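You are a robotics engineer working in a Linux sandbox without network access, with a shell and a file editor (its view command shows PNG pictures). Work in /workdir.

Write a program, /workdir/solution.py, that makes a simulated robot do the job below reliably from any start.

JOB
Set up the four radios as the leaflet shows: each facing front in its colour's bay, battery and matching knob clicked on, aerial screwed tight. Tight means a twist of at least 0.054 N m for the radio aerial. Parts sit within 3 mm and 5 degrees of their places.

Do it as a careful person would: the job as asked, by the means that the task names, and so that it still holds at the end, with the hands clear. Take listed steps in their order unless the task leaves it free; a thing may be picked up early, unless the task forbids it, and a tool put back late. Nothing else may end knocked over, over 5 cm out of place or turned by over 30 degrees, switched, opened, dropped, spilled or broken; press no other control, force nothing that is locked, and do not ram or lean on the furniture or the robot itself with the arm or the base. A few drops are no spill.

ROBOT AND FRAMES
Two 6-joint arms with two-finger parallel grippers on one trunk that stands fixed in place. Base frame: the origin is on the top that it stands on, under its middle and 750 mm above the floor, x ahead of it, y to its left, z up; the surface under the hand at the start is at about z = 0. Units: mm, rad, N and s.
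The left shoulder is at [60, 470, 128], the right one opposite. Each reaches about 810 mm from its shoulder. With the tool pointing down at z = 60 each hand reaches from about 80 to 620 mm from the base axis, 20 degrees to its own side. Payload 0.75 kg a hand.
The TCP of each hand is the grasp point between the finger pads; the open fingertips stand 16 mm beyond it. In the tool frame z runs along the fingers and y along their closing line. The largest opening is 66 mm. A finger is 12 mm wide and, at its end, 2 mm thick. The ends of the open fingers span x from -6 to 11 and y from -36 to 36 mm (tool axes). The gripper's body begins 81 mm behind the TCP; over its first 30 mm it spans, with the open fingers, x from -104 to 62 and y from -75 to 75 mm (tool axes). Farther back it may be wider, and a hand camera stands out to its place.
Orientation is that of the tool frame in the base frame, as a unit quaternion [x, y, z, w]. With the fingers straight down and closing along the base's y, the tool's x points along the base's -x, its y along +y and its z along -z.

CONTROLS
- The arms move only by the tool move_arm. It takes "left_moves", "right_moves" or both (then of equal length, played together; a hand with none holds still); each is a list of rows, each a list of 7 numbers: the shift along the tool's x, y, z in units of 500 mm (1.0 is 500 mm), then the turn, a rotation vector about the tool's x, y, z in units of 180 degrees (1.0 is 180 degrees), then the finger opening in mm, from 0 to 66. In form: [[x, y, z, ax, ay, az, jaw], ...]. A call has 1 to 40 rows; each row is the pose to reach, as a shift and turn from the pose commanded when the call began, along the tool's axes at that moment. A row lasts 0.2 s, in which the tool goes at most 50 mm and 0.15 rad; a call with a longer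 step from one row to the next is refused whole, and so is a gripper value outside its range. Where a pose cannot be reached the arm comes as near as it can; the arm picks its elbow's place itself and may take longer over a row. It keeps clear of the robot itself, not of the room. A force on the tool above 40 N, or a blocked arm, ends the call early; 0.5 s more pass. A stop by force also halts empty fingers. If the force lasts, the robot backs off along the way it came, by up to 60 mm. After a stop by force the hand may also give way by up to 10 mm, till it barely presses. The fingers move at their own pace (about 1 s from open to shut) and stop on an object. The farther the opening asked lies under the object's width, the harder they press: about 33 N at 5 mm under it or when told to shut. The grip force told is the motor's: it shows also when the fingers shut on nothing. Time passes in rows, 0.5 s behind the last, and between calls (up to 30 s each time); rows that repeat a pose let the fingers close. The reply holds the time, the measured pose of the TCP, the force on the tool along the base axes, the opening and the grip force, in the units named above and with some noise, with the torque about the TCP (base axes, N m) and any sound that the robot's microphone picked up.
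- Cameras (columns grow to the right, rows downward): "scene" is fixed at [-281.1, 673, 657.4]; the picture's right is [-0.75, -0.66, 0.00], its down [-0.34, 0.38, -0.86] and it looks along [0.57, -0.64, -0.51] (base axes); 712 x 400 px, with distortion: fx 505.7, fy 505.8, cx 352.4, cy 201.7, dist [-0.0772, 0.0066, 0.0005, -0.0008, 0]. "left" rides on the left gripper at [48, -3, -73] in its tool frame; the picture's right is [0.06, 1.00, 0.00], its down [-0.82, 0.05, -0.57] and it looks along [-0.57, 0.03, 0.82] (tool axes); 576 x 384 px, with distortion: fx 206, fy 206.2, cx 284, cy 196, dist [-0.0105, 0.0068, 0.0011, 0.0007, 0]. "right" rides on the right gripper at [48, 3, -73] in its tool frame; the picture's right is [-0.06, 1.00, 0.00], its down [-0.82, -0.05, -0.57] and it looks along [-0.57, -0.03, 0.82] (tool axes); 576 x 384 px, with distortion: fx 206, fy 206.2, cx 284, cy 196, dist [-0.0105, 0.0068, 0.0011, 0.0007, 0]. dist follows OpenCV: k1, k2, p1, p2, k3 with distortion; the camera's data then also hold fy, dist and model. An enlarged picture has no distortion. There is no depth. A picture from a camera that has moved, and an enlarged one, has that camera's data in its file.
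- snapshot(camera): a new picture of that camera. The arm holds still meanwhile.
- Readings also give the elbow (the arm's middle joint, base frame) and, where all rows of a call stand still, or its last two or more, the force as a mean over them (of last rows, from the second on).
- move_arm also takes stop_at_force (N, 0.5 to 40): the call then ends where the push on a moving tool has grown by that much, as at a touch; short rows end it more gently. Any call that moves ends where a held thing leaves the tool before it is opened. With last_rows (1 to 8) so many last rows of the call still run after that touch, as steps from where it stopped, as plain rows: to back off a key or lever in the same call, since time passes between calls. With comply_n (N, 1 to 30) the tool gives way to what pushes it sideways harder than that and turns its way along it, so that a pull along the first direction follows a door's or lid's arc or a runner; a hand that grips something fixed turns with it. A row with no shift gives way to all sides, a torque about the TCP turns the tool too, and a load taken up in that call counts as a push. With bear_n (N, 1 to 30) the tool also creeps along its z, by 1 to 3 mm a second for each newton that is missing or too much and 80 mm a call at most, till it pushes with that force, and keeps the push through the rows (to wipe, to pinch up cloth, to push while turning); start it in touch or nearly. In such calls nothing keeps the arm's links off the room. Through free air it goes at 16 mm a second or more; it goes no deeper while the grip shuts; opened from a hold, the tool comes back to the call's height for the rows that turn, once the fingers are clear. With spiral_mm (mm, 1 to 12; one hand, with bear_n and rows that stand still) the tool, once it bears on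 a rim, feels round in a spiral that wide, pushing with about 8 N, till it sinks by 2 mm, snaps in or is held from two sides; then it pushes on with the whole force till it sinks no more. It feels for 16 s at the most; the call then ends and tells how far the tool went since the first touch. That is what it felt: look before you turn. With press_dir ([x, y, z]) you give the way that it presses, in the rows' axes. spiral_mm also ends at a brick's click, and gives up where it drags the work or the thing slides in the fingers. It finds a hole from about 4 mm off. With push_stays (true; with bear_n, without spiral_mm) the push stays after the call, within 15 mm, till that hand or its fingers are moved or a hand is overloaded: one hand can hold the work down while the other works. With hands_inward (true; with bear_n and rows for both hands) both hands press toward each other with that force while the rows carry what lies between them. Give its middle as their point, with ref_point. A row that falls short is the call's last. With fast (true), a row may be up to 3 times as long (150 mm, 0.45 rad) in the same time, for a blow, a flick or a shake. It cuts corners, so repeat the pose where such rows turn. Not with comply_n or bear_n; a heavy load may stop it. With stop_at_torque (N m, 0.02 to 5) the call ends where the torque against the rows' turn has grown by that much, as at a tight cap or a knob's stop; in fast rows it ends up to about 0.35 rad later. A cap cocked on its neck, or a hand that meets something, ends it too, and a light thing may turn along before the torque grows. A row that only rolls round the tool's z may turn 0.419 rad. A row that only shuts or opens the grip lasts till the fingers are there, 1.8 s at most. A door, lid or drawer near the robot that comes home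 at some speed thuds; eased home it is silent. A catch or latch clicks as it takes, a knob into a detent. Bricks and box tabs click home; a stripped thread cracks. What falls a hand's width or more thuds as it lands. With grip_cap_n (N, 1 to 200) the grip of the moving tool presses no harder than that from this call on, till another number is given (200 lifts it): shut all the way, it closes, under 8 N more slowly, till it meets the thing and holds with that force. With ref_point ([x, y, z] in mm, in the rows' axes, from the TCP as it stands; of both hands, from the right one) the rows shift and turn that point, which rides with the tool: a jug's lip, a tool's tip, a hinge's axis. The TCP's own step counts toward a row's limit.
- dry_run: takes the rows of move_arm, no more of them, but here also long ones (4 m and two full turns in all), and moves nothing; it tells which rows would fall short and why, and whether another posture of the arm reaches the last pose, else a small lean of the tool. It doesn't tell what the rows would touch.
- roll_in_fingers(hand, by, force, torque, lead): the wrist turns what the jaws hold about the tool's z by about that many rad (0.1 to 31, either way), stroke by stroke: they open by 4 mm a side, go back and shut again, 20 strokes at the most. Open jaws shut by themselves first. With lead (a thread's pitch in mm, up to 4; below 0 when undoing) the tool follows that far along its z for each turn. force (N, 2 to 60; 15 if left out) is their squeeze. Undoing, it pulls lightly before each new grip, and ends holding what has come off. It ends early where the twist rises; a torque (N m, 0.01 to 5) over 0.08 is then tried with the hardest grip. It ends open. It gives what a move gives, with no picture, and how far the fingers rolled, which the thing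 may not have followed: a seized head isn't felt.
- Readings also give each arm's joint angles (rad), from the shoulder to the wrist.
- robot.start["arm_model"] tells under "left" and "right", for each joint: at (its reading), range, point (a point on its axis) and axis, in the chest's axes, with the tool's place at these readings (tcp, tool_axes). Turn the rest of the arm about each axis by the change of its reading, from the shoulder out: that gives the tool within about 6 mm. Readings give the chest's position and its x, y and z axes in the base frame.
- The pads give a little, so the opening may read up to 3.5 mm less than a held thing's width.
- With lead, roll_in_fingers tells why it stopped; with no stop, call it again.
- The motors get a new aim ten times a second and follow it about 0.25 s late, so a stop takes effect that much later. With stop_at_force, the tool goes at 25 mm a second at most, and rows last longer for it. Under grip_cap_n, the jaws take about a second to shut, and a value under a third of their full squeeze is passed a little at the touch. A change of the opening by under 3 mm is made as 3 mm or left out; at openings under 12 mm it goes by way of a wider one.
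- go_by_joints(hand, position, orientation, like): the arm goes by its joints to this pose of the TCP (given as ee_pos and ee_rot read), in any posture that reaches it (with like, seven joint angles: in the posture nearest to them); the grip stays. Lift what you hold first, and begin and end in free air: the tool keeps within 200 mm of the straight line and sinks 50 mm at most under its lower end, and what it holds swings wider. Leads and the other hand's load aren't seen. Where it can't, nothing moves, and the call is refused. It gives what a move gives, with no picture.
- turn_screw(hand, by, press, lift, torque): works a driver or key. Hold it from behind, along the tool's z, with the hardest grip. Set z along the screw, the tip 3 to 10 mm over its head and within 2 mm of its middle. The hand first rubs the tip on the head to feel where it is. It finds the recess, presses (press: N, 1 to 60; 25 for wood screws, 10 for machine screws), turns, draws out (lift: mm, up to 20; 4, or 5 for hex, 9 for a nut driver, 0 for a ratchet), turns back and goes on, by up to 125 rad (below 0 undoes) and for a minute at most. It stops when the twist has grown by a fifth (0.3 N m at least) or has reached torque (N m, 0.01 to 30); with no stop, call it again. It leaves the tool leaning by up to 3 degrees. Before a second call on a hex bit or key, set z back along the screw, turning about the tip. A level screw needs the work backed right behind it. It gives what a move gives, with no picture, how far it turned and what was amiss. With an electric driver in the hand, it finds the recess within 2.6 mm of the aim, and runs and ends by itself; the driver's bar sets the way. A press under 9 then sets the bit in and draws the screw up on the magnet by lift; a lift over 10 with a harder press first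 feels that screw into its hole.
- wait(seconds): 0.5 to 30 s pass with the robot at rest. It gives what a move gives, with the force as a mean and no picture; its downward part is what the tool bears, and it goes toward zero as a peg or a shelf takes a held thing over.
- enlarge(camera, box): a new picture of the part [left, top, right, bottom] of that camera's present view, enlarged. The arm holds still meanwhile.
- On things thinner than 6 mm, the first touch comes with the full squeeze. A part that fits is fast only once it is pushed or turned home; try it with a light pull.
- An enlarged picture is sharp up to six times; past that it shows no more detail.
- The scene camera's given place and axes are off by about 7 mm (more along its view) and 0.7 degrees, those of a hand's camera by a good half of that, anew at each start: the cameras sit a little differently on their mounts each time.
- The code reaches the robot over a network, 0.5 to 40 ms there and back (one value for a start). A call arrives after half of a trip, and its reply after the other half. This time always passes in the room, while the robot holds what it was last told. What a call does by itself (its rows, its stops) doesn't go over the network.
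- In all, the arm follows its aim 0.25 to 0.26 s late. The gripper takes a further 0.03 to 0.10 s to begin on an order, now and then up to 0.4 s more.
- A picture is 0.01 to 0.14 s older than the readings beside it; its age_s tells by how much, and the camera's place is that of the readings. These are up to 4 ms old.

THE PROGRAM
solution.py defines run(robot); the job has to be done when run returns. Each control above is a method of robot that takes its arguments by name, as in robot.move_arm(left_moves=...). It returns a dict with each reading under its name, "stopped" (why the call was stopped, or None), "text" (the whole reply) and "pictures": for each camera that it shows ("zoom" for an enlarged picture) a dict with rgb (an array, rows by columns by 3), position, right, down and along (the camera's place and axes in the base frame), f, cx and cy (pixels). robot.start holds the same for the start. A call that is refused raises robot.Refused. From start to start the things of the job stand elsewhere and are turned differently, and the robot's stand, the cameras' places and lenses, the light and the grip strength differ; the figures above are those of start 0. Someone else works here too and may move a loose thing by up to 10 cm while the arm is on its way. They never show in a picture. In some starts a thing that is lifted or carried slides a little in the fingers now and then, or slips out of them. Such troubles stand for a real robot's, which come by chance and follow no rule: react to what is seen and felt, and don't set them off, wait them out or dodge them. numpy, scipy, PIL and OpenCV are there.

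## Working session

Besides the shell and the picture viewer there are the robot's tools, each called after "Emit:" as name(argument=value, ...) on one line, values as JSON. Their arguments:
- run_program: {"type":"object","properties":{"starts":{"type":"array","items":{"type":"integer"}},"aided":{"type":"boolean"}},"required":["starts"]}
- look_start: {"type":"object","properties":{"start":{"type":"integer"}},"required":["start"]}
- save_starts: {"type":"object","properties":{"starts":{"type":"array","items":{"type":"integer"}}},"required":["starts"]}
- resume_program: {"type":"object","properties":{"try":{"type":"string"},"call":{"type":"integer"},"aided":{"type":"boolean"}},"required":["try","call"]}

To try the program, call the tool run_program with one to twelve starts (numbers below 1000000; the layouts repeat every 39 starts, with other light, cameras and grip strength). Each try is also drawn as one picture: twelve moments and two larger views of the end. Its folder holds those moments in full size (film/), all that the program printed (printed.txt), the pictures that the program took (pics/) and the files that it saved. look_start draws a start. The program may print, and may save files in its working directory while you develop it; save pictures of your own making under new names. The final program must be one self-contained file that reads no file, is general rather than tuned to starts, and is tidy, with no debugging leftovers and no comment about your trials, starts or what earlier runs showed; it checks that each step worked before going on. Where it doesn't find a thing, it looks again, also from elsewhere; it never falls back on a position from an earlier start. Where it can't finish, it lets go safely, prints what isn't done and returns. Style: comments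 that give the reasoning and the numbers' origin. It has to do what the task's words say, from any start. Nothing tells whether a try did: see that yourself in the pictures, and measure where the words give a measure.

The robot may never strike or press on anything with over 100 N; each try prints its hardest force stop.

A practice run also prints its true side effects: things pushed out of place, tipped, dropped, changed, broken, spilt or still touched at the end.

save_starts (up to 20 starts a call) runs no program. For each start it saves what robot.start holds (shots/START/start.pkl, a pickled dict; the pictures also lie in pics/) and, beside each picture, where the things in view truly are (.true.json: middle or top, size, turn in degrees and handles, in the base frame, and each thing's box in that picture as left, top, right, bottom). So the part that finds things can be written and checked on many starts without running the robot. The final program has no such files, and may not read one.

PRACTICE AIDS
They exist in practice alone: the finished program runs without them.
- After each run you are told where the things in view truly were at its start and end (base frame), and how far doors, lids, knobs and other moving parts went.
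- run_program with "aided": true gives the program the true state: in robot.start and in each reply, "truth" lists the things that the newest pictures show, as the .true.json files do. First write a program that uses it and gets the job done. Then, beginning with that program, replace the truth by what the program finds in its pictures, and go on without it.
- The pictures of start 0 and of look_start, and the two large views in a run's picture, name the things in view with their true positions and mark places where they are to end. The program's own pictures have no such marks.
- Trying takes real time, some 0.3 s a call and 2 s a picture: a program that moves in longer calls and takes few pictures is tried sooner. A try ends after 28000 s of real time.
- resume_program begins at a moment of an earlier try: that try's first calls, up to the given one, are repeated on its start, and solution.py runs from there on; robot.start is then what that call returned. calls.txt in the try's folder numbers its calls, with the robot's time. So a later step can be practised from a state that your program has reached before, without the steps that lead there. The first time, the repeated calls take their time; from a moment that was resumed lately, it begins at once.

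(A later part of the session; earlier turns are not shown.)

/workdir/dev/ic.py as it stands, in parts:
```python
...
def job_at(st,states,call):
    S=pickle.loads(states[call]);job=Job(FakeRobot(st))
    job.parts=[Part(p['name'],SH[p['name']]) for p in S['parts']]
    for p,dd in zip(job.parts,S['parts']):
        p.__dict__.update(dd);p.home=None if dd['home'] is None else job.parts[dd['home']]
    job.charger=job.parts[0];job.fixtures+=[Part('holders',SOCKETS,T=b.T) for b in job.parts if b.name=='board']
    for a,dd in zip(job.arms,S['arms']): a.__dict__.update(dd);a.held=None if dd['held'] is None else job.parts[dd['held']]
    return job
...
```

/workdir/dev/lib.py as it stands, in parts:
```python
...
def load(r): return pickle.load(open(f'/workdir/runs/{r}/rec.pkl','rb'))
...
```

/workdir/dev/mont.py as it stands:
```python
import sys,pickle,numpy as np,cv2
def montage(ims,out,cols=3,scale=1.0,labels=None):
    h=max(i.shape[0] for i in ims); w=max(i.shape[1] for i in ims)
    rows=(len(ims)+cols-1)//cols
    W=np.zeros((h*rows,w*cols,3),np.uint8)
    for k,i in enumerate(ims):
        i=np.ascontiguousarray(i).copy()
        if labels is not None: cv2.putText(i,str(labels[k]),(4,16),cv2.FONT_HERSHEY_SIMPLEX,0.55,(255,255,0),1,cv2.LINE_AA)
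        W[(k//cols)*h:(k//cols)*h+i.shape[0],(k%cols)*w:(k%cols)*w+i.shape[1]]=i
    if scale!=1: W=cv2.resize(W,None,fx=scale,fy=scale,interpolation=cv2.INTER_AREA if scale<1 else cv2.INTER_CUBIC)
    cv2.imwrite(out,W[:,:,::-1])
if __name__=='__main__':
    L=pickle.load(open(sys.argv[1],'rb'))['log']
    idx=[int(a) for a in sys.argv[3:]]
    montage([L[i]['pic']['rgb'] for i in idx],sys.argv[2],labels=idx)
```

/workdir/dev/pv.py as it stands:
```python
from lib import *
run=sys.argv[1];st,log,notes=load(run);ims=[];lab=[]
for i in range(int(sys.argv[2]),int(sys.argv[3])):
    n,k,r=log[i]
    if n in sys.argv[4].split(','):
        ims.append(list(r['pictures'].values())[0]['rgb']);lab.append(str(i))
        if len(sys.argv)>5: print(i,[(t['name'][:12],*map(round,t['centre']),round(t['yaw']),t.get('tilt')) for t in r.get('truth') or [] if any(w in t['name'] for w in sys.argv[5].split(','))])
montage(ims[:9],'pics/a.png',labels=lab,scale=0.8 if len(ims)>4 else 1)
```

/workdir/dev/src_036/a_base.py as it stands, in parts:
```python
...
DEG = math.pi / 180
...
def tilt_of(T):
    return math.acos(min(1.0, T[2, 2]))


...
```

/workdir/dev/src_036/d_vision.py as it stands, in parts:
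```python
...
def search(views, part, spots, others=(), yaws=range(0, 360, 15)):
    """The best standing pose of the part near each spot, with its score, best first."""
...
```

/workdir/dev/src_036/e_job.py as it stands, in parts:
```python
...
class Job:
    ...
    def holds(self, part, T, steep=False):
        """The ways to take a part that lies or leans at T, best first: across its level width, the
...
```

Emit:
run_program(starts=[40,42,43,46,47,48,51,53,54,55], aided=true)

```text
start 40: the program ran to its end; ended at 982 s after 860 calls; force stops 0; side effects: none; picture: runs/037_start40/film.png
truly, at the start (base frame, mm): radio charger middle [240.0, -57.0, 17.0], turned -97.0 degrees; red crew radio middle [367.0, -422.0, 63.0], turned -90.0 degrees; yellow crew radio middle [356.0, 320.0, 63.0], turned -88.0 degrees; green crew radio middle [367.0, -302.0, 63.0], turned -90.0 degrees; blue crew radio middle [360.0, 200.0, 63.0], turned -88.0 degrees; radio battery middle [297.0, -422.0, 55.0], turned -90.0 degrees; red channel knob middle [219.0, 300.0, 18.0], turned 28.0 degrees; radio aerial middle [223.0, -394.0, 40.0], turned -90.0 degrees; radio battery middle [286.0, 317.0, 55.0], turned -88.0 degrees; yellow channel knob middle [217.0, 167.0, 18.0], turned -88.0 degrees; radio aerial middle [211.0, 343.0, 40.0], turned -88.0 degrees; radio battery middle [297.0, -302.0, 55.0], turned -90.0 degrees; green channel knob middle [223.0, -450.0, 18.0], turned -90.0 degrees; radio aerial middle [223.0, -274.0, 40.0], turned -90.0 degrees; radio battery middle [290.0, 197.0, 55.0], turned -88.0 degrees; blue channel knob middle [223.0, -330.0, 18.0], turned -90.0 degrees
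truly, at the end (base frame, mm): radio charger middle [240.0, -57.0, 17.0], turned -97.0 degrees; red crew radio middle [268.0, 57.0, 66.0], turned -97.0 degrees; yellow crew radio middle [259.0, -20.0, 66.0], turned -96.0 degrees; green crew radio middle [249.0, -98.0, 66.0], turned -97.0 degrees; blue crew radio middle [239.0, -175.0, 66.0], turned -97.0 degrees; radio battery middle [251.0, -176.0, 64.0], turned -96.0 degrees; red channel knob middle [258.0, 44.0, 119.0], turned 63.0 degrees; radio aerial middle [232.0, -162.0, 141.0], turned -136.0 degrees; radio battery middle [280.0, 55.0, 64.0], turned -97.0 degrees; yellow channel knob middle [248.0, -33.0, 119.0], turned -34.0 degrees; radio aerial middle [261.0, 70.0, 141.0], turned -61.0 degrees; radio battery middle [260.0, -99.0, 64.0], turned -97.0 degrees; green channel knob middle [239.0, -110.0, 119.0], turned -96.0 degrees; radio aerial middle [242.0, -84.0, 141.0], turned -135.0 degrees; radio battery middle [270.0, -22.0, 64.0], turned -96.0 degrees; blue channel knob middle [229.0, -187.0, 119.0], turned -141.0 degrees
All four radios are set up.

start 42: the program ran to its end; ended at 1156 s after 910 calls; force stops 0; side effects: none; picture: runs/037_start42/film.png
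truly, at the start (base frame, mm): radio charger middle [303.0, 9.0, 17.0], turned -90.0 degrees; red crew radio middle [343.0, -384.0, 63.0], turned -20.0 degrees; yellow crew radio middle [367.0, 372.0, 63.0], turned -90.0 degrees; green crew radio middle [335.0, -249.0, 63.0], turned 81.0 degrees; blue crew radio middle [352.0, 232.0, 63.0], turned 163.0 degrees; radio battery middle [283.0, -367.0, 55.0], turned -94.0 degrees; red channel knob middle [228.0, 328.0, 18.0], turned 12.0 degrees; radio aerial middle [211.0, -334.0, 40.0], turned -94.0 degrees; radio battery middle [297.0, 372.0, 55.0], turned -90.0 degrees; yellow channel knob middle [223.0, 224.0, 18.0], turned -90.0 degrees; radio aerial middle [223.0, 400.0, 40.0], turned -90.0 degrees; radio battery middle [290.0, -247.0, 55.0], turned -94.0 degrees; green channel knob middle [207.0, -390.0, 18.0], turned -94.0 degrees; radio aerial middle [219.0, -214.0, 40.0], turned -94.0 degrees; radio battery middle [297.0, 252.0, 55.0], turned -90.0 degrees; blue channel knob middle [215.0, -270.0, 18.0], turned -94.0 degrees
truly, at the end (base frame, mm): radio charger middle [303.0, 9.0, 17.0], turned -90.0 degrees; red crew radio middle [317.0, 126.0, 66.0], turned -89.0 degrees; yellow crew radio middle [317.0, 48.0, 66.0], turned -89.0 degrees; green crew radio middle [317.0, -30.0, 66.0], turned -89.0 degrees; blue crew radio middle [317.0, -108.0, 66.0], turned -89.0 degrees; radio battery middle [329.0, -108.0, 64.0], turned -89.0 degrees; red channel knob middle [309.0, 112.0, 119.0], turned 72.0 degrees; radio aerial middle [308.0, -96.0, 141.0], turned -134.0 degrees; radio battery middle [329.0, 126.0, 64.0], turned -90.0 degrees; yellow channel knob middle [309.0, 34.0, 119.0], turned -29.0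 degrees; radio aerial middle [308.0, 138.0, 141.0], turned -70.0 degrees; radio battery middle [329.0, -30.0, 64.0], turned -89.0 degrees; green channel knob middle [309.0, -43.0, 119.0], turned -122.0 degrees; radio aerial middle [308.0, -17.0, 141.0], turned -150.0 degrees; radio battery middle [329.0, 48.0, 64.0], turned -90.0 degrees; blue channel knob middle [308.0, -122.0, 119.0], turned -138.0 degrees
All four radios are set up.

start 43: the program ran to its end; ended at 1086 s after 877 calls; force stops 0; side effects: none; picture: runs/037_start43/film.png
truly, at the start (base frame, mm): radio charger middle [260.0, -6.0, 17.0], turned -109.0 degrees; red crew radio middle [367.0, -372.0, 63.0], turned -90.0 degrees; yellow crew radio middle [374.0, 371.0, 63.0], turned -87.0 degrees; green crew radio middle [367.0, -252.0, 63.0], turned -90.0 degrees; blue crew radio middle [379.0, 251.0, 63.0], turned -87.0 degrees; radio battery middle [297.0, -372.0, 55.0], turned -90.0 degrees; red channel knob middle [231.0, 337.0, 18.0], turned -87.0 degrees; radio aerial middle [223.0, -344.0, 40.0], turned -90.0 degrees; radio battery middle [303.0, 368.0, 55.0], turned -87.0 degrees; yellow channel knob middle [251.0, 218.0, 18.0], turned -118.0 degrees; radio aerial middle [228.0, 393.0, 40.0], turned -87.0 degrees; radio battery middle [297.0, -252.0, 55.0], turned -90.0 degrees; radio aerial middle [223.0, -224.0, 40.0], turned -90.0 degrees; radio battery middle [309.0, 248.0, 55.0], turned -87.0 degrees; blue channel knob middle [223.0, -280.0, 18.0], turned -90.0 degrees; radio aerial middle [234.0, 273.0, 40.0], turned -87.0 degrees
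truly, at the end (base frame, mm): radio charger middle [260.0, -7.0, 17.0], turned -109.0 degrees; red crew radio middle [312.0, 100.0, 66.0], turned -108.0 degrees; yellow crew radio middle [286.0, 26.0, 66.0], turned -109.0 degrees; green crew radio middle [261.0, -48.0, 66.0], turned -108.0 degrees; blue crew radio middle [235.0, -122.0, 66.0], turned -108.0 degrees; radio battery middle [246.0, -125.0, 64.0], turned -108.0 degrees; red channel knob middle [299.0, 90.0, 119.0], turned -61.0 degrees; radio aerial middle [230.0, -107.0, 141.0], turned -148.0 degrees; radio battery middle [322.0, 96.0, 64.0], turned -108.0 degrees; yellow channel knob middle [273.0, 16.0, 119.0], turned -79.0 degrees; radio aerial middle [307.0, 114.0, 141.0], turned -72.0 degrees; radio battery middle [271.0, -52.0, 64.0], turned -108.0 degrees; green channel knob middle [248.0, -58.0, 119.0], turned -109.0 degrees; radio aerial middle [256.0, -33.0, 141.0], turned -163.0 degrees; radio battery middle [297.0, 22.0, 64.0], turned -109.0 degrees; blue channel knob middle [222.0, -132.0, 119.0], turned -154.0 degrees
All four radios are set up.

start 46: the program ran to its end; ended at 1642 s after 1182 calls; force stops 0; side effects: none; picture: runs/037_start46/film.png
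truly, at the start (base frame, mm): radio charger middle [258.0, 0.0, 17.0], turned 97.0 degrees; red crew radio middle [367.0, -372.0, 63.0], turned -90.0 degrees; yellow crew radio middle [367.0, 372.0, 63.0], turned -90.0 degrees; green crew radio middle [367.0, -252.0, 63.0], turned -90.0 degrees; blue crew radio middle [367.0, 252.0, 63.0], turned -90.0 degrees; radio battery middle [297.0, -372.0, 55.0], turned -90.0 degrees; red channel knob middle [223.0, 344.0, 18.0], turned -90.0 degrees; radio aerial middle [223.0, -344.0, 40.0], turned -90.0 degrees; radio battery middle [297.0, 372.0, 55.0], turned -90.0 degrees; radio aerial middle [223.0, 400.0, 40.0], turned -90.0 degrees; radio battery middle [297.0, -252.0, 55.0], turned -90.0 degrees; green channel knob middle [223.0, -400.0, 18.0], turned -90.0 degrees; radio aerial middle [223.0, -224.0, 40.0], turned -90.0 degrees; radio battery middle [297.0, 252.0, 55.0], turned -90.0 degrees; blue channel knob middle [223.0, -280.0, 18.0], turned -90.0 degrees; radio aerial middle [223.0, 280.0, 40.0], turned -90.0 degrees
truly, at the end (base frame, mm): radio charger middle [258.0, 0.0, 17.0], turned 97.0 degrees; red crew radio middle [258.0, -118.0, 66.0], turned 97.0 degrees; yellow crew radio middle [249.0, -41.0, 66.0], turned 98.0 degrees; green crew radio middle [239.0, 37.0, 66.0], turned 98.0 degrees; blue crew radio middle [229.0, 114.0, 66.0], turned 98.0 degrees; radio battery middle [238.0, -42.0, 64.0], turned 98.0 degrees; red channel knob middle [266.0, -104.0, 119.0], turned -27.0 degrees; radio aerial middle [260.0, -52.0, 141.0], turned 57.0 degrees; radio battery middle [228.0, 35.0, 64.0], turned 98.0 degrees; yellow channel knob middle [256.0, -26.0, 119.0], turned 143.0 degrees; radio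 aerial middle [250.0, 26.0, 141.0], turned 132.0 degrees; radio battery middle [247.0, -120.0, 64.0], turned 97.0 degrees; green channel knob middle [246.0, 51.0, 119.0], turned 53.0 degrees; radio aerial middle [269.0, -129.0, 141.0], turned 40.0 degrees; radio battery middle [218.0, 113.0, 64.0], turned 98.0 degrees; blue channel knob middle [236.0, 129.0, 119.0], turned -143.0 degrees
All four radios are set up.

start 47: the program ran to its end; ended at 2510 s after 1344 calls; force stops 0; side effects: none; picture: runs/037_start47/film.png
truly, at the start (base frame, mm): radio charger middle [231.0, -46.0, 17.0], turned 167.0 degrees; red crew radio middle [383.0, -373.0, 63.0], turned -90.0 degrees; yellow crew radio middle [367.0, 372.0, 63.0], turned -90.0 degrees; green crew radio middle [382.0, -253.0, 63.0], turned -90.0 degrees; blue crew radio middle [367.0, 252.0, 63.0], turned -90.0 degrees; radio battery middle [312.0, -373.0, 55.0], turned -90.0 degrees; red channel knob middle [223.0, 344.0, 18.0], turned -90.0 degrees; radio aerial middle [239.0, -345.0, 40.0], turned -90.0 degrees; radio battery middle [297.0, 372.0, 55.0], turned -90.0 degrees; yellow channel knob middle [207.0, 208.0, 18.0], turned -40.0 degrees; radio aerial middle [223.0, 400.0, 40.0], turned -90.0 degrees; radio battery middle [312.0, -253.0, 55.0], turned -90.0 degrees; green channel knob middle [239.0, -401.0, 18.0], turned -90.0 degrees; radio aerial middle [238.0, -225.0, 40.0], turned -90.0 degrees; radio battery middle [297.0, 252.0, 55.0], turned -90.0 degrees; blue channel knob middle [238.0, -281.0, 18.0], turned -90.0 degrees
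truly, at the end (base frame, mm): radio charger middle [231.0, -46.0, 17.0], turned 167.0 degrees; red crew radio middle [341.0, -87.0, 66.0], turned 168.0 degrees; yellow crew radio middle [265.0, -69.0, 66.0], turned 168.0 degrees; green crew radio middle [190.0, -51.0, 66.0], turned 167.0 degrees; blue crew radio middle [113.0, -34.0, 66.0], turned 167.0 degrees; radio battery middle [263.0, -80.0, 64.0], turned 168.0 degrees; red channel knob middle [330.0, -75.0, 119.0], turned 40.0 degrees; radio aerial middle [280.0, -63.0, 141.0], turned 143.0 degrees; radio battery middle [187.0, -62.0, 78.0], turned 167.0 degrees; yellow channel knob middle [254.0, -57.0, 119.0], turned -82.0 degrees; radio aerial middle [204.0, -45.0, 141.0], turned -158.0 degrees; radio battery middle [339.0, -98.0, 64.0], turned 167.0 degrees; green channel knob middle [179.0, -40.0, 119.0], turned 149.0 degrees; radio aerial middle [356.0, -81.0, 141.0], turned 112.0 degrees; radio battery middle [111.0, -45.0, 64.0], turned 167.0 degrees; blue channel knob middle [102.0, -22.0, 119.0], turned 103.0 degrees
the battery could not be fitted; the battery is not where it was; the battery was not found
Not done: green radio's battery

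start 48: the program ran to its end; ended at 1228 s after 939 calls; force stops 0; side effects: none; picture: runs/037_start48/film.png
truly, at the start (base frame, mm): radio charger middle [255.0, -67.0, 17.0], turned -90.0 degrees; red crew radio middle [367.0, -422.0, 63.0], turned -90.0 degrees; yellow crew radio middle [367.0, 322.0, 63.0], turned -90.0 degrees; green crew radio middle [367.0, -302.0, 63.0], turned -90.0 degrees; blue crew radio middle [361.0, 194.0, 63.0], turned -4.0 degrees; radio battery middle [297.0, -422.0, 55.0], turned -90.0 degrees; red channel knob middle [223.0, 294.0, 18.0], turned -90.0 degrees; radio aerial middle [223.0, -394.0, 40.0], turned -90.0 degrees; radio battery middle [297.0, 322.0, 55.0], turned -90.0 degrees; yellow channel knob middle [228.0, 159.0, 18.0], turned -2.0 degrees; radio aerial middle [223.0, 350.0, 40.0], turned -90.0 degrees; radio battery middle [297.0, -302.0, 55.0], turned -90.0 degrees; green channel knob middle [223.0, -450.0, 18.0], turned -90.0 degrees; radio aerial middle [223.0, -274.0, 40.0], turned -90.0 degrees; radio battery middle [297.0, 202.0, 55.0], turned -90.0 degrees; blue channel knob middle [223.0, -330.0, 18.0], turned -90.0 degrees
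truly, at the end (base frame, mm): radio charger middle [256.0, -67.0, 17.0], turned -90.0 degrees; red crew radio middle [270.0, 50.0, 66.0], turned -89.0 degrees; yellow crew radio middle [270.0, -28.0, 66.0], turned -90.0 degrees; green crew radio middle [270.0, -106.0, 66.0], turned -89.0 degrees; blue crew radio middle [270.0, -184.0, 66.0], turned -89.0 degrees; radio battery middle [281.0, -183.0, 64.0], turned -89.0 degrees; red channel knob middle [261.0, 37.0, 119.0], turned -45.0 degrees; radio aerial middle [261.0, -171.0, 141.0], turned -128.0 degrees; yellow channel knob middle [261.0, -41.0, 119.0], turned 68.0 degrees; radio aerial middle [261.0, 63.0, 141.0], turned -42.0 degrees; radio battery middle [281.0, -105.0, 64.0], turned -89.0 degrees; green channel knob middle [261.0, -119.0, 119.0], turned -90.0 degrees; radio aerial middle [261.0, -93.0, 141.0], turned -147.0 degrees; radio battery middle [281.0, -28.0, 64.0], turned -90.0 degrees; blue channel knob middle [261.0, -197.0, 119.0], turned -135.0 degrees; radio aerial middle [261.0, -15.0, 141.0], turned -115.0 degrees
All four radios are set up.

start 51: the program ran to its end; ended at 1166 s after 849 calls; force stops 0; side effects: none; picture: runs/037_start51/film.png
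truly, at the start (base frame, mm): radio charger middle [238.0, 22.0, 17.0], turned 180.0 degrees; red crew radio middle [354.0, -366.0, 63.0], turned -91.0 degrees; yellow crew radio middle [367.0, 372.0, 63.0], turned -90.0 degrees; green crew radio middle [355.0, -246.0, 63.0], turned -91.0 degrees; blue crew radio middle [377.0, 242.0, 63.0], turned 7.0 degrees; radio battery middle [283.0, -365.0, 55.0], turned -91.0 degrees; red channel knob middle [208.0, 333.0, 18.0], turned 116.0 degrees; radio aerial middle [210.0, -336.0, 40.0], turned -91.0 degrees; radio battery middle [297.0, 372.0, 55.0], turned -90.0 degrees; yellow channel knob middle [223.0, 224.0, 18.0], turned -90.0 degrees; radio aerial middle [223.0, 400.0, 40.0], turned -90.0 degrees; radio battery middle [285.0, -245.0, 55.0], turned -91.0 degrees; green channel knob middle [215.0, -373.0, 18.0], turned 149.0 degrees; radio aerial middle [212.0, -216.0, 40.0], turned -91.0 degrees; radio battery middle [297.0, 252.0, 55.0], turned -90.0 degrees; blue channel knob middle [230.0, -253.0, 18.0], turned -54.0 degrees
truly, at the end (base frame, mm): radio charger middle [238.0, 22.0, 17.0], turned 180.0 degrees; red crew radio middle [355.0, 8.0, 66.0], turned -179.0 degrees; yellow crew radio middle [277.0, 8.0, 66.0], turned -179.0 degrees; green crew radio middle [199.0, 8.0, 66.0], turned -179.0 degrees; blue crew radio middle [121.0, 8.0, 66.0], turned -179.0 degrees; radio battery middle [121.0, -3.0, 64.0], turned -179.0 degrees; red channel knob middle [341.0, 17.0, 119.0], turned 71.0 degrees; radio aerial middle [133.0, 18.0, 141.0], turned 160.0 degrees; radio battery middle [277.0, -3.0, 64.0], turned -179.0 degrees; yellow channel knob middle [264.0, 17.0, 119.0], turned -119.0 degrees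; radio aerial middle [367.0, 17.0, 141.0], turned -161.0 degrees; radio battery middle [199.0, -3.0, 64.0], turned -179.0 degrees; green channel knob middle [186.0, 17.0, 119.0], turned 18.0 degrees; radio aerial middle [290.0, 17.0, 141.0], turned 124.0 degrees; radio battery middle [355.0, -3.0, 64.0], turned -179.0 degrees; blue channel knob middle [107.0, 17.0, 119.0], turned 162.0 degrees
All four radios are set up.

start 53: the program ran to its end; ended at 1499 s after 949 calls; force stops 0; side effects: none; picture: runs/037_start53/film.png
truly, at the start (base frame, mm): radio charger middle [249.0, -10.0, 17.0], turned 161.0 degrees; red crew radio middle [364.0, -373.0, 63.0], turned -92.0 degrees; yellow crew radio middle [367.0, 372.0, 63.0], turned -90.0 degrees; green crew radio middle [368.0, -253.0, 63.0], turned -92.0 degrees; blue crew radio middle [367.0, 252.0, 63.0], turned -90.0 degrees; radio battery middle [294.0, -371.0, 55.0], turned -92.0 degrees; red channel knob middle [223.0, 344.0, 18.0], turned -90.0 degrees; radio aerial middle [221.0, -341.0, 40.0], turned -92.0 degrees; radio battery middle [297.0, 372.0, 55.0], turned -90.0 degrees; yellow channel knob middle [223.0, 224.0, 18.0], turned -90.0 degrees; radio aerial middle [223.0, 400.0, 40.0], turned -90.0 degrees; radio battery middle [297.0, -251.0, 55.0], turned -92.0 degrees; green channel knob middle [220.0, -397.0, 18.0], turned -92.0 degrees; radio aerial middle [224.0, -221.0, 40.0], turned -92.0 degrees; radio battery middle [297.0, 252.0, 55.0], turned -90.0 degrees; blue channel knob middle [231.0, -259.0, 18.0], turned -124.0 degrees
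truly, at the end (base frame, mm): radio charger middle [249.0, -10.0, 17.0], turned 161.0 degrees; red crew radio middle [355.0, -61.0, 66.0], turned 162.0 degrees; yellow crew radio middle [281.0, -37.0, 66.0], turned 161.0 degrees; green crew radio middle [208.0, -11.0, 66.0], turned 162.0 degrees; blue crew radio middle [133.0, 14.0, 66.0], turned 162.0 degrees; radio battery middle [277.0, -47.0, 64.0], turned 162.0 degrees; red channel knob middle [345.0, -48.0, 119.0], turned 32.0 degrees; radio aerial middle [296.0, -32.0, 141.0], turned 142.0 degrees; radio battery middle [204.0, -22.0, 64.0], turned 162.0 degrees; yellow channel knob middle [260.0, 242.0, 18.0], turned -44.0 degrees; radio aerial middle [222.0, -6.0, 141.0], turned -163.0 degrees; radio battery middle [351.0, -72.0, 64.0], turned 162.0 degrees; green channel knob middle [197.0, 1.0, 119.0], turned 96.0 degrees; radio aerial middle [369.0, -57.0, 141.0], turned 123.0 degrees; radio battery middle [130.0, 3.0, 64.0], turned 162.0 degrees; blue channel knob middle [123.0, 26.0, 119.0], turned 30.0 degrees
the yellow knob could not be fitted; the yellow knob is not where it was; the yellow knob lies where it cannot be taken
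Not done: yellow radio's knob

start 54: the program ran to its end; ended at 1198 s after 896 calls; force stops 0; side effects: none; picture: runs/037_start54/film.png
truly, at the start (base frame, mm): radio charger middle [203.0, -6.0, 17.0], turned 126.0 degrees; red crew radio middle [367.0, -372.0, 63.0], turned -90.0 degrees; yellow crew radio middle [352.0, 367.0, 63.0], turned -91.0 degrees; green crew radio middle [352.0, -271.0, 63.0], turned -116.0 degrees; blue crew radio middle [349.0, 247.0, 63.0], turned -91.0 degrees; radio battery middle [297.0, -372.0, 55.0], turned -90.0 degrees; red channel knob middle [208.0, 343.0, 18.0], turned -91.0 degrees; radio aerial middle [223.0, -344.0, 40.0], turned -90.0 degrees; radio battery middle [282.0, 369.0, 55.0], turned -91.0 degrees; yellow channel knob middle [205.0, 223.0, 18.0], turned -91.0 degrees; radio aerial middle [209.0, 399.0, 40.0], turned -91.0 degrees; radio battery middle [297.0, -252.0, 55.0], turned -90.0 degrees; green channel knob middle [239.0, -409.0, 18.0], turned 84.0 degrees; radio aerial middle [223.0, -224.0, 40.0], turned -90.0 degrees; radio battery middle [279.0, 249.0, 55.0], turned -91.0 degrees; radio aerial middle [206.0, 279.0, 40.0], turned -91.0 degrees
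truly, at the end (base frame, mm): radio charger middle [203.0, -6.0, 17.0], turned 126.0 degrees; red crew radio middle [260.0, -108.0, 66.0], turned 126.0 degrees; yellow crew radio middle [214.0, -45.0, 66.0], turned 126.0 degrees; green crew radio middle [169.0, 18.0, 66.0], turned 127.0 degrees; blue crew radio middle [123.0, 81.0, 66.0], turned 127.0 degrees; radio battery middle [205.0, -52.0, 64.0], turned 126.0 degrees; red channel knob middle [259.0, -92.0, 119.0], turned -11.0 degrees; radio aerial middle [229.0, -50.0, 141.0], turned 87.0 degrees; radio battery middle [160.0, 11.0, 64.0], turned 127.0 degrees; yellow channel knob middle [214.0, -29.0, 119.0], turned -175.0 degrees; radio aerial middle [184.0, 13.0, 141.0], turned 162.0 degrees; radio battery middle [251.0, -115.0, 64.0], turned 126.0 degrees; green channel knob middle [168.0, 34.0, 119.0], turned -89.0 degrees; radio aerial middle [275.0, -113.0, 141.0], turned 73.0 degrees; radio battery middle [114.0, 74.0, 64.0], turned 127.0 degrees; blue channel knob middle [122.0, 97.0, 119.0], turned -70.0 degrees
All four radios are set up.

start 55: the program ran to its end; ended at 2319 s after 1297 calls; force stops 0; side effects: none; picture: runs/037_start55/film.png
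truly, at the start (base frame, mm): radio charger middle [293.0, -9.0, 17.0], turned -93.0 degrees; red crew radio middle [367.0, -372.0, 63.0], turned -90.0 degrees; yellow crew radio middle [367.0, 372.0, 63.0], turned -90.0 degrees; green crew radio middle [367.0, -252.0, 63.0], turned -90.0 degrees; blue crew radio middle [367.0, 252.0, 63.0], turned -90.0 degrees; radio battery middle [297.0, -372.0, 55.0], turned -90.0 degrees; red channel knob middle [223.0, 344.0, 18.0], turned -90.0 degrees; radio aerial middle [223.0, -344.0, 40.0], turned -90.0 degrees; radio battery middle [297.0, 372.0, 55.0], turned -90.0 degrees; radio aerial middle [223.0, 400.0, 40.0], turned -90.0 degrees; radio battery middle [297.0, -252.0, 55.0], turned -90.0 degrees; green channel knob middle [223.0, -400.0, 18.0], turned -90.0 degrees; radio aerial middle [223.0, -224.0, 40.0], turned -90.0 degrees; radio battery middle [297.0, 252.0, 55.0], turned -90.0 degrees; blue channel knob middle [223.0, -280.0, 18.0], turned -90.0 degrees; crew radio leaflet middle [527.0, 5.0, 133.0], turned -92.0 degrees
truly, at the end (base frame, mm): radio charger middle [293.0, -9.0, 17.0], turned -93.0 degrees; red crew radio middle [314.0, 107.0, 66.0], turned -93.0 degrees; yellow crew radio middle [309.0, 30.0, 66.0], turned -93.0 degrees; green crew radio middle [305.0, -49.0, 66.0], turned -92.0 degrees; blue crew radio middle [300.0, -126.0, 66.0], turned -92.0 degrees; radio battery middle [312.0, -127.0, 64.0], turned -93.0 degrees; red channel knob middle [304.0, 94.0, 119.0], turned -62.0 degrees; radio aerial middle [292.0, -114.0, 141.0], turned -133.0 degrees; radio battery middle [325.0, 107.0, 64.0], turned -93.0 degrees; yellow channel knob middle [300.0, 16.0, 119.0], turned -31.0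 degrees; radio aerial middle [305.0, 120.0, 141.0], turned -56.0 degrees; radio battery middle [316.0, -49.0, 64.0], turned -93.0 degrees; green channel knob middle [295.0, -62.0, 119.0], turned -137.0 degrees; radio aerial middle [296.0, -36.0, 141.0], turned -146.0 degrees; radio battery middle [321.0, 28.0, 79.0], turned -93.0 degrees; blue channel knob middle [291.0, -140.0, 119.0], turned -136.0 degrees
the battery could not be fitted; the battery is not where it was; the battery was not found
Not done: yellow radio's battery
```

```bash
cd /workdir; python dev/events.py 037 60 | grep -v "IDENT . views merit 0.[0-5]\|MOVED.*knob.* 1[12][0-9]\.\] yaw" | cut -c1-150 | head -75
```

```text
== 037_start40 done 16 spirals 4 pushes 8 calls 860
== 037_start42 done 16 spirals 6 pushes 8 calls 910
== 037_start43 done 16 spirals 8 pushes 8 calls 877
   251 SLID blue crew radio 7 at [ 230. -133.  176.] tilt 1
== 037_start46 done 16 spirals 7 pushes 8 calls 1182
   110 SLID green crew radio 5 at [238.  33. 193.] tilt 5
   272 SLID radio battery 5 at [232. -43. 177.] tilt 1
   368 SLID radio battery 13 at [209. 117. 175.] tilt 2
   438 MOVED green crew radio [239.  37.  66.] -> [239.  37.  70.] yaw 97.0 tilt 0
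   863 !! move_arm ['heard: thud', 'stopped in row 11 (left hand): the held thing left the tool; the commanded pose is now the measured one']
   863 MISHAP the aerial is not where it was __init__ dropped
   863 MOVED radio aerial [223. 280.  40.] -> [166. 286.  11.] yaw 88.0 tilt 101
   864 MOVED radio aerial [166. 286.  11.] -> [ 28. 166.   7.] yaw -140.0 tilt 90
   865 MOVED radio aerial [ 28. 166.   7.] -> [-24. 123.   7.] yaw 40.0 tilt 90
   1043 FOUND AGAIN aerial [ -8.5 123.3 5.9] tilt 90 yaw 39 buried 0.0
   1043 IDENT 2 views merit 0.90 [ -8.5 123.3 5.9] tilt 90
   1045 TURN aerial left merit 14.9 open 28 pick z [ 4.1 -5. -7.7] x up 0.64 goal [130. 165. 0.] tilt 0 z [-4.7 -6.1 -6.4]
   1132 MOVED blue crew radio [229. 115.  66.] -> [230. 113.  70.] yaw 97.0 tilt 1
== 037_start47 done 15 spirals 7 pushes 8 calls 1344
   365 MISHAP the battery is not where it was __init__ secure
   783 MISHAP the battery was not found find g
   786 MISHAP the battery could not be fitted; the battery is not where it was; the battery was not found install _install
   925 MOVED red channel knob [223. 344.  18.] -> [264. 303.  18.] yaw -70.0 tilt 0
   926 MISHAP the red knob is not where it was __init__ pick
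   957 FOUND AGAIN red knob [257.2 305.1 17.5] tilt 0 yaw 12 buried 0.0
   957 IDENT 4 views merit 0.92 [257.2 305.1 19.2] tilt 0
== 037_start48 done 16 spirals 7 pushes 8 calls 939
   618 MOVED green crew radio [ 271. -106.   83.] -> [ 270. -105.   79.] yaw -90.0 tilt 1
   619 MOVED green crew radio [ 270. -106.   66.] -> [ 270. -105.   70.] yaw -90.0 tilt 2
   805 !! move_arm ['stopped in row 8 (left hand): the held thing left the tool; the commanded pose is now the measured one']
   805 MISHAP the aerial is not where it was __init__ dropped
   832 FOUND AGAIN aerial [193. 260.2 17.8] tilt 90 yaw -89 buried 0.0
   832 IDENT 3 views merit 0.88 [193. 260.2 17.8] tilt 90
   834 TURN aerial left merit 15.0 open 28 pick z [ 7.6 0.5 -6.4] x up 0.77 goal [115. 255. 0.] tilt 0 z [-6.4 -1.2 -7.6]
== 037_start51 done 16 spirals 11 pushes 8 calls 849
   79 SLID red crew radio 5 at [ 355. -367.  185.] tilt 0
   80 SLID red crew radio 5 at [346.   2. 186.] tilt 10
   280 SLID radio battery 6 at [116. -11. 186.] tilt 0
   400 MOVED red crew radio [354.   8.  66.] -> [355.   8.  70.] yaw -179.0 tilt 0
   421 SLID green channel knob 5 at [186.  18. 142.] tilt 1
   461 SLID blue channel knob 6 at [103.  20. 157.] tilt 2
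   628 MOVED radio battery [277.  -4.  66.] -> [276.  -3.  70.] yaw 179.0 tilt 1
   628 MOVED yellow crew radio [279.   8.  67.] -> [277.   9.  71.] yaw 179.0 tilt 1
   662 SLID radio aerial 6 at [120.  14. 222.] tilt 7
   838 MOVED green crew radio [199.   9.  66.] -> [199.   9.  70.] yaw -179.0 tilt 1
== 037_start53 done 15 spirals 6 pushes 7 calls 949
   73 !! move_arm ['stopped in row 5 (right hand): the held thing left the tool; the commanded pose is now the measured one']
   73 MISHAP the red radio is not where it was __init__ dropped
   73 SLID red crew radio 93 at [ 365. -373.   63.] tilt 0
   102 FOUND AGAIN red radio [ 365.3 -371.6 62.2] tilt 0 yaw -91 buried 0.0
   102 IDENT 4 views merit 0.78 [ 365.2 -371.7 63.4] tilt 0
   637 !! move_arm ['stopped in row 7 (left hand): the held thing left the tool; the commanded pose is now the measured one']
   637 MISHAP the yellow knob is not where it was __init__ dropped
   637 MOVED yellow channel knob [223. 224.  18.] -> [260. 242.  18.] yaw -44.0 tilt 180
   658 FOUND AGAIN yellow knob [258.5 244. 20.9] tilt 179 yaw 0 buried 0.0
   658 IDENT 4 views merit 0.97 [258.5 244. 20.9] tilt 179
   660 MISHAP the yellow knob lies where it cannot be taken plan_turn g
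   665 MISHAP the yellow knob lies where it cannot be taken plan_turn g
   670 MISHAP the yellow knob lies where it cannot be taken plan_turn g
   675 MISHAP the yellow knob lies where it cannot be taken plan_turn g
   680 MISHAP the yellow knob lies where it cannot be taken plan_turn g
   683 MISHAP the yellow knob could not be fitted; the yellow knob is not where it was; the yellow knob lies where it cannot be taken install _install
   868 MOVED green crew radio [207. -11.  65.] -> [208. -11.  69.] yaw 161.0 tilt 1
== 037_start54 done 16 spirals 5 pushes 8 calls 896
== 037_start55 done 15 spirals 6 pushes 8 calls 1297
   71 SLID red crew radio 9 at [146.  42. 188.] tilt 1
   469 MISHAP the battery is not where it was __init__ secure
   829 MISHAP the battery was not found find g
   832 MISHAP the battery could not be fitted; the battery is not where it was; the battery was not found install _install
   926 !! move_arm ['heard: thud', 'stopped in row 8 (left hand): the held thing left the tool; the commanded pose is now the measured one']
   926 MISHAP the red knob is not where it was __init__ dropped
   926 SLID red channel knob 139 at [225. 342.  18.] tilt 0
   966 FOUND AGAIN red knob [218.6 344.8 17.5] tilt 0 yaw -180 buried 0.0
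   966 IDENT 4 views merit 0.91 [218.5 344.7 18.1] tilt 1
```

```bash
cd /workdir; for s in 47 55; do grep -B8 -A7 "push.*False" runs/037_start$s/log.txt | cut -c1-150; echo; done; grep -h "push" runs/03[57]*/log.txt | grep -c False
```

```text
[341]     sight 75 green radio  sup 1.00 n 43 d [-0.4 -0.2 -0.   0.   0.   0.1]
[341]    rel [-0.   0.2 46.5 -0.6 -0.8]
[346]     glide [-0.3  0.6 -3.7] [-0.8 -0.1  0.1] [ 1.5 -7.8  3.4]
[347]   !! move_arm ['the left tool went since the first touch: [-1.1, 0.5, -19.7]', 'stopped in row 3 (left hand): it sank and bears again, or is hel
[347]      press 6 {'spiral_mm': 2} tip [181.4 -61.8  33.4] F [ 0.2 -0.6  2.8] w 51.1 t 431.5
[348]     sight 76 battery held sup 0.88 n 106 d [ 0.5 -0.1 -0.2 -0.  -0.3 -0.3]
[349]     sight 77 green radio  sup 0.90 n 103 d [-0.2  0.3  0.1 -0.1  0.2 -0.5]
[349]    rel [-0.1  1.1 14.8  0.4  0.2]
[355]      push [  0.4   0.  -13.5] [0.  0.1 0.1] steps 6 Fmax 21 lat 7 F [-1.1  5.8 -4.2] False
[361]     sight 78 green radio  sup 0.93 n 174 d [-0.5 -0.2 -0.2  0.1 -0.   0.4]
[362]     sight 79 battery  sup 0.45 n 51 d [-7.8 -9.9 -0.2  0.   0.  -0.7]
[363]     sight 80 battery  sup 0.31 n 80 d [10.9 -2.6 -0.1  0.  -0.  -0.2]
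[364]     sight 81 battery  sup 0.51 n 77 d [-10.3   1.9  -0.3   0.    0.   -0.4]
[365]     sight 82 battery  sup 0.44 n 93 d [11.8 -1.3 -0.4 -0.   0.  -0.4]
[365]   MISHAP the battery is not where it was __init__ secure
[375]      not allowed [165.8 -58.4 264.6] [  0.   0. -10.]

[450]     sight 94 battery held sup 0.74 n 111 d [-0.2 -1.3  0.1 -1.   0.1  0.1]
[451]     sight 95 yellow radio  sup 0.98 n 84 d [-0.5 -0.4  0.4 -0.   0.3  0.4]
[451]    rel [-1.1  1.1 21.3  1.5 -3.1]
[452]   !! move_arm ['the left tool went since the first touch: [2.6, -1.3, -5.4]']
[452]      press 6 {'spiral_mm': 2} tip [322.9  31.7  34. ] F [-1.   2.9  0. ] w 51.1 t 541.8
[453]     sight 96 battery held sup 0.77 n 134 d [ 1.6 -2.1  0.1 -1.9 -1.   0.4]
[454]     sight 97 yellow radio  sup 0.94 n 98 d [ 0.6  0.9  0.2  0.1  0.  -0.2]
[454]    rel [ 2.   4.6 15.9  2.2 -4.8]
[459]      push [ -3.2   0.3 -14.7] [ 0.2  0.6 -0.8] steps 5 Fmax 22 lat 3 F [ 0.5 -2.5 10.7] False
[465]     sight 98 yellow radio  sup 0.91 n 165 d [-2.7  0.1 -0.3 -0.2  0.1  0.5]
[466]     sight 99 battery  sup 0.46 n 63 d [ 5.5 -3.9  0.   0.1  0.   5.9]
[467]     sight 100 battery  sup 0.45 n 66 d [ 4.3 -5.9 -0.   0.   0.   7.6]
[468]     sight 101 battery  sup 0.38 n 76 d [ 6.3 -5.2  0.   0.1  0.1 11.3]
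[469]     sight 102 battery  sup 0.37 n 67 d [ 0.8 -6.1 -0.   0.1 -0.  -4.2]
[469]   MISHAP the battery is not where it was __init__ secure
[484]   IDENT 3 views merit 0.45 [327.2 -64.   58. ] tilt 86

3
```

```bash
cd /workdir/dev; cat > ps.py <<'E'
from lib import *
import re
A={'battery':[],'knob':[]}
for d in sorted(glob.glob('/workdir/runs/035*')+glob.glob('/workdir/runs/037*')):
    run=os.path.basename(d);st,log,_=load(run);cur=None
    for l in open(d+'/log.txt'):
        m=re.match(r'\[(\d+)\] install (.*)',l)
        if m: cur='battery' if m[2].startswith('battery') else 'knob'
        m=re.match(r'\[(\d+)\] +push \[(.*?)\].*steps (\d+) Fmax (\d+) lat (\d+).*(True|False)',l)
        if m:
            e,n=int(m[1]),int(m[3]);s='left' if 'left_moves' in log[e-1][1] else 'right'
            F=[log[i][2][s+'_wrist_force'][2] for i in range(e-n,e-1)];z=[log[i][2][s+'_ee_pos'][2] for i in range(e-n,e-1)]
            sn=next((k for k in range(n) if 'snap' in log[e-n+k][2]['text']),None)
            A[cur].append((run[-2:],m[6],F,z,sn,float(m[2].split()[2])))
for k,v in A.items():
    pk=np.array([max(F[:sn+1]) if sn is not None else 99 for _,_,F,z,sn,_ in v]);print(k,len(v),'peak up to the snap',np.quantile(pk,[0,.1,.25,.5,.75,.9,.95]),'end height',np.quantile([-x[5] for x in v],[0,.1,.5,.9]))
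    for r,ok,F,z,sn,h in sorted(v,key=lambda x:-max(x[2][:(x[4] or 99)+1]))[:7]+[x for x in v if x[1]=='False']: print('  ',r,ok,' '.join('%.0f@%.0f%s'%(f,y-z[0],'*'*(i==sn)) for i,(f,y) in enumerate(zip(F,z))))
E
python ps.py; python pv.py 037_start47 360 365 enlarge battery | head -1 | cut -c1-300
```

```text
battery 72 peak up to the snap [ 9.6  12.21 14.4  16.15 19.35 21.99 24.16] end height [-1.   -0.6  -0.1   0.38]
   42 True 4@0 7@-0 12@-2 14@-2 10@-13 25@-15*
   45 False 13@0 16@-0 17@-0 24@-0
   56 True -0@0 6@-1 7@-2 13@-3 13@-3 9@-13 23@-16*
   40 True 6@0 13@-1 13@-1 8@-12 23@-14*
   49 True 9@0 15@-1 14@-1 9@-10 22@-14*
   55 False 0@0 9@0 14@0 22@-0
   44 True 6@0 12@-1 9@-11 22@-14*
   45 False 13@0 16@-0 17@-0 24@-0
   47 False -2@0 6@-0 10@-1 18@-2 21@-2
   55 False 0@0 9@0 14@0 22@-0
knob 62 peak up to the snap [10.3  14.94 17.1  19.75 99.   99.   99.  ] end height [-21.2   -2.78  -0.65   0.4 ]
   47 True -2@0 2@-0 7@-2 9@-2 16@-2 27@-4*
   51 True -2@0 1@-3 5@-3 15@-4 17@-5 25@-6
   51 True -0@0 4@-0 10@-0 16@-1 23@-2*
   52 True -1@0 3@-1 14@-1 22@-2*
   39 True 0@0 2@-2 7@-2 16@-3 21@-4*
   47 True 2@0 5@-1 10@-1 15@-1 21@-2*
   52 True -1@0 4@-1 10@-1 17@-2 21@-3*
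360 [('radio batter', 263, -80, 64, 167, 0), ('radio batter', 186, -62, 78, 167, 1), ('radio batter', 339, -98, 64, 166, 0), ('radio batter', 297, 252, 55, -90, 0)]
```

View /workdir/pics/a.png

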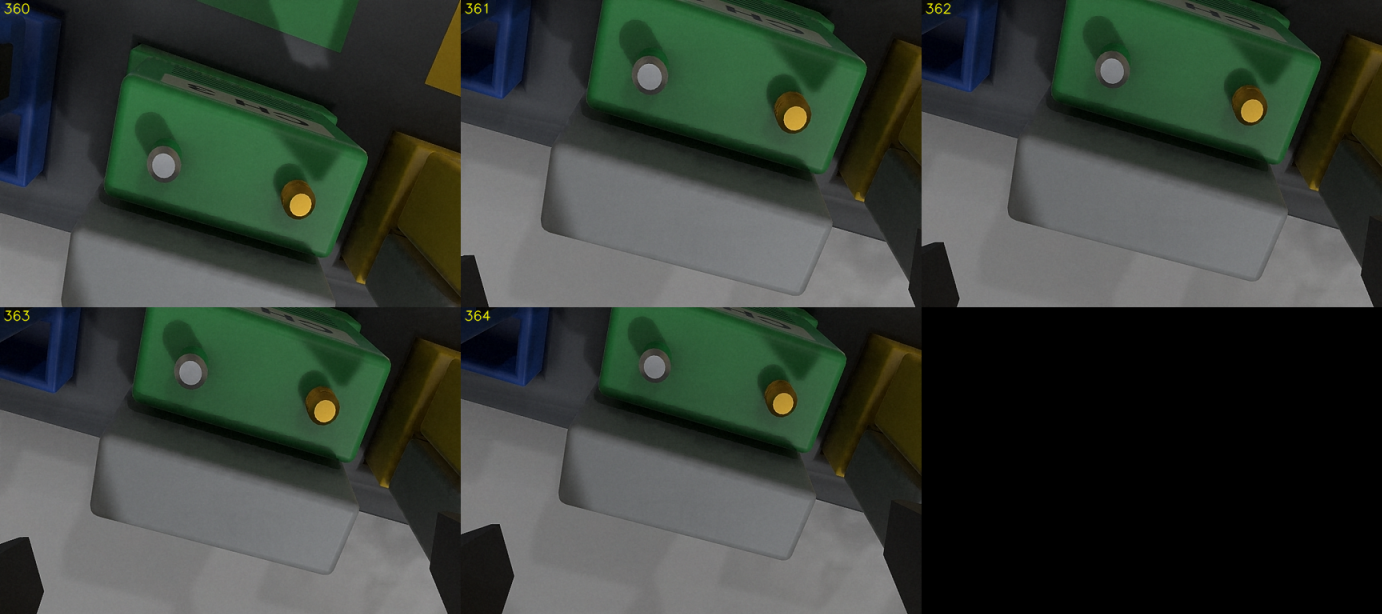

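```bash
cd /workdir; grep -h -B3 -E "push \[ *[-0-9.]+ +[-0-9.]+ +([4-9]|[0-9][0-9])\.[0-9]?\]" runs/03[57]*/log.txt | cut -c1-140 | head -24; grep -l -E "push \[ *[-0-9.]+ +[-0-9.]+ +([4-9]|[0-9][0-9])\.[0-9]?\]" runs/03[57]*/log.txt; cd dev; cat > t11.py <<'E'
from ic import *
run='037_start53';st,states=pickle.load(open(f'/workdir/runs/{run}/states.pkl','rb'));job=job_at(st,states,659)
part=[p for p in job.parts if str(p)=='yellow knob'][0];print(part.T[:3,3],tilt_of(part.T)/DEG)
H=job.holds(part,part.T);print(len(H))
for h in H[:5]: print(h.arm.side,h.gap,h.merit,(part.T@h.grasp)[:3,2])
E
python t11.py
```

```text
[704]     sight 119 green radio  sup 0.93 n 133 d [-0.1  0.   0.2  0.2  0.  -0. ]
[704]    rel [ 0.9  3.  -3.  -2.5  3.4]
[708]   !! move_arm ['heard: snap']
[710]      push [ 1.4 -3.6  4.1] [-0.3  0.2 -0. ] steps 6 Fmax 23 lat 5 F [-1.   4.3 -2.9] True
--
[782]     sight 131 blue radio  sup 0.76 n 115 d [-0.  -0.8 -0.2  0.4 -0.1 -0. ]
[782]    rel [ 0.6  2.  -2.6 -1.1  0.9]
[787]   !! move_arm ['heard: snap']
[788]      push [ 1.1 -3.1  4.1] [-0.3  0.2 -0. ] steps 6 Fmax 21 lat 5 F [-0.3 -0.2  2.1] True
--
[558]     sight 120 blue radio  sup 0.65 n 146 d [ 0.1  0.   0.2  0.  -0.1 -0.2]
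[558]    rel [  1.    1.1 -18.1  -0.5   0.5]
[562]   !! move_arm ['heard: snap']
[564]      push [-1.   2.  21.2] [ 0.4  0.3 -0. ] steps 6 Fmax 23 lat 3 F [-0.8 -2.8 -2.9] True
--
[643]     sight 137 yellow radio  sup 0.65 n 154 d [ 0.1 -0.1 -0.2 -0.1  0.   0.1]
[643]    rel [  0.6   0.4 -17.6  -0.7   0.5]
[645]   !! move_arm ['heard: snap']
[647]      push [-1.   0.4 18.8] [0.6 0.5 0.2] steps 4 Fmax 22 lat 4 F [ 1.5 -1.6 14.4] True
--
[535]     sight 115 red radio  sup 0.74 n 137 d [-0.3 -0.1  0.5 -0.  -0.   0.3]
[535]    rel [  0.1  -0.7 -17.7  -0.6   0.8]
[537]   !! move_arm ['heard: snap']
[539]      push [ 0.5  0.4 19.2] [ 0.2 -0.3  0.1] steps 4 Fmax 18 lat 3 F [ 0.6 -0.2 11.7] True
runs/035_start52/log.txt
runs/037_start42/log.txt
runs/037_start48/log.txt
[258.42 243.97  29.37] 179.44193743825483
220
left 14.129167665560194 15.592020128263073 [-0.34 -0.   -0.94]
left 16.65364132423323 15.42364817001945 [-0.17 -0.   -0.98]
left 16.72615943912002 15.25 [ 0. -0. -1.]
left 10.18155556511917 15.25 [ 0. -0. -1.]
left 14.597427874693741 15.07635182998055 [-0.17 -0.   -0.98]
```

```bash
cd /workdir; for r in 037_start42 037_start48; do grep -E -B22 "push \[ *[-0-9.]+ +[-0-9.]+ +[12][0-9]\.[0-9]?\]" runs/$r/log.txt | cut -c1-130 | head -24; done; cd dev; python - <<'E'
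from lib import *
for r in ('037_start42','037_start48'):
    import re
    L=[l for l in open(f'/workdir/runs/{r}/log.txt') if re.search(r'push \[ *[-0-9.]+ +[-0-9.]+ +[12][0-9]\.',l)];print(r,[l[:6] for l in L])
E
```

```text
[517]    rel [ 0.7 -0.   3.1 -0.5  0.7]
[522]   !! move_arm ['heard: snap']
[523]      push [-0.4  0.9 -0.4] [ 0.5 -0.  -0.7] steps 6 Fmax 20 lat 5 F [ 0.1 -0.1 -1.4] True
[526]   done green knob [0. 0. 0. 0. 0. 0.]
[526] install blue knob blue radio
[529]     sight 112 blue knob  sup 0.94 n 78 d [ 0.   0.2  0.7 -0.1 -0.  -0. ]
[536]     glide [ 0.4 -0.2 -0.8] [ 0.1  0.  -0. ] [-0.2  0.3  1.5]
[539]     sight 113 blue knob held sup 0.64 n 78 d [ 0.1 -0.1  0.  -0.1 -0.  -0. ]
[539]   picked True right blue knob w 15.9 [ 2.1 -0.1 19.8]
[543]     sight 114 blue knob held sup 0.64 n 78 d [ 0.  -0.   0.  -0.1 -0.1 -0. ]
[544]     sight 115 blue radio  sup 0.87 n 156 d [-0.7  1.6  0.4  0.   0.2  0.3]
[544]    rel [ 1.7  0.4 28.1 -0.2 -0.6]
[548]     glide [-0.2  0.2 -1. ] [ 0.  -0.2 -0.2] [-0.6 -1.2  0.7]
[549]     sight 116 blue knob held sup 0.63 n 78 d [-0. -0.  0. -0. -0.  0.]
[550]     sight 117 blue radio  sup 0.80 n 133 d [ 0.1 -0.1 -0.2 -0.  -0.   0.1]
[550]    rel [ 0.1  0.4 18.7 -0.2  0.1]
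[555]     glide [-0.3  0.6  0.4] [-0.2 -0.6  0.1] [0.6 0.2 0.4]
[556]     sight 118 blue knob held sup 0.56 n 78 d [-0. -0.  0. -0. -0. -0.]
[557]     sight 119 blue knob held sup 0.83 n 18 d [ 0.1 -0.   0.  -0.   0.  -0. ]
[558]     sight 120 blue radio  sup 0.65 n 146 d [ 0.1  0.   0.2  0.  -0.1 -0.2]
[558]    rel [  1.    1.1 -18.1  -0.5   0.5]
[562]   !! move_arm ['heard: snap']
[564]      push [-1.   2.  21.2] [ 0.4  0.3 -0. ] steps 6 Fmax 23 lat 3 F [-0.8 -2.8 -2.9] True
--
[497]    rel [ 0.1 -0.2 -0.2 -0.3  0.9]
[499]      push [-0.1 -0.2  0.3] [-0.6 -0.3  0.3] steps 2 Fmax 15 lat 1 F [-0.5 -0.8 14.6] True
[503]   done blue knob [0. 0. 0. 0. 0. 0.]
[503] install red knob red radio
[507]     sight 107 red knob  sup 0.95 n 78 d [ 0.6 -0.4  1.1  0.  -0.   0. ]
[514]     glide [ 0.  -0.6 -0.1] [ 0.2 -0.4  0.1] [ 1.  -0.6  1.5]
[517]     sight 108 red knob held sup 0.72 n 78 d [ 0.7 -0.5  0.2  0.4  0.1  0. ]
[517]   picked True left red knob w 16.0 [ 1.2  0.1 18. ]
[521]     sight 109 red knob held sup 0.60 n 78 d [-0.   0.   0.1  0.2  0.1  0. ]
[522]     sight 110 red radio  sup 0.89 n 150 d [ 0.6  0.8 -0.4  0.1  0.1  0.8]
[522]    rel [-0.5  0.  28.  -0.2  0.8]
[525]     glide [-0.2 -0.1  0.9] [-0.  -0.6 -0. ] [ 0.9 -0.8  1.9]
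[526]     sight 111 red knob held sup 0.56 n 78 d [-0.   0.   0.1  0.1  0.  -0. ]
[527]     sight 112 red radio  sup 0.85 n 129 d [ 0.2 -0.1  0.1  0.   0.  -0.4]
[527]    rel [-0.4  0.4 16.5 -0.3  0.8]
[531]     glide [ 0.5 -0.3 -1.3] [ 0.1 -0.9  0.1] [ 1.  -1.   2.6]
[532]      press 6 {} tip [267.7  35.  111.5] F [ 0.9 -0.7  4.8] w 16.0 t 601.0
[533]     sight 113 red knob held sup 0.68 n 78 d [-0.   0.   0.1  0.1  0.1 -0. ]
[534]     sight 114 red knob held sup 0.94 n 18 d [0.1 0.1 0.  0.  0.  0. ]
[535]     sight 115 red radio  sup 0.74 n 137 d [-0.3 -0.1  0.5 -0.  -0.   0.3]
[535]    rel [  0.1  -0.7 -17.7  -0.6   0.8]
[537]   !! move_arm ['heard: snap']
[539]      push [ 0.5  0.4 19.2] [ 0.2 -0.3  0.1] steps 4 Fmax 18 lat 3 F [ 0.6 -0.2 11.7] True
037_start42 ['[564] ', '[647] ']
037_start48 ['[539] ']
```

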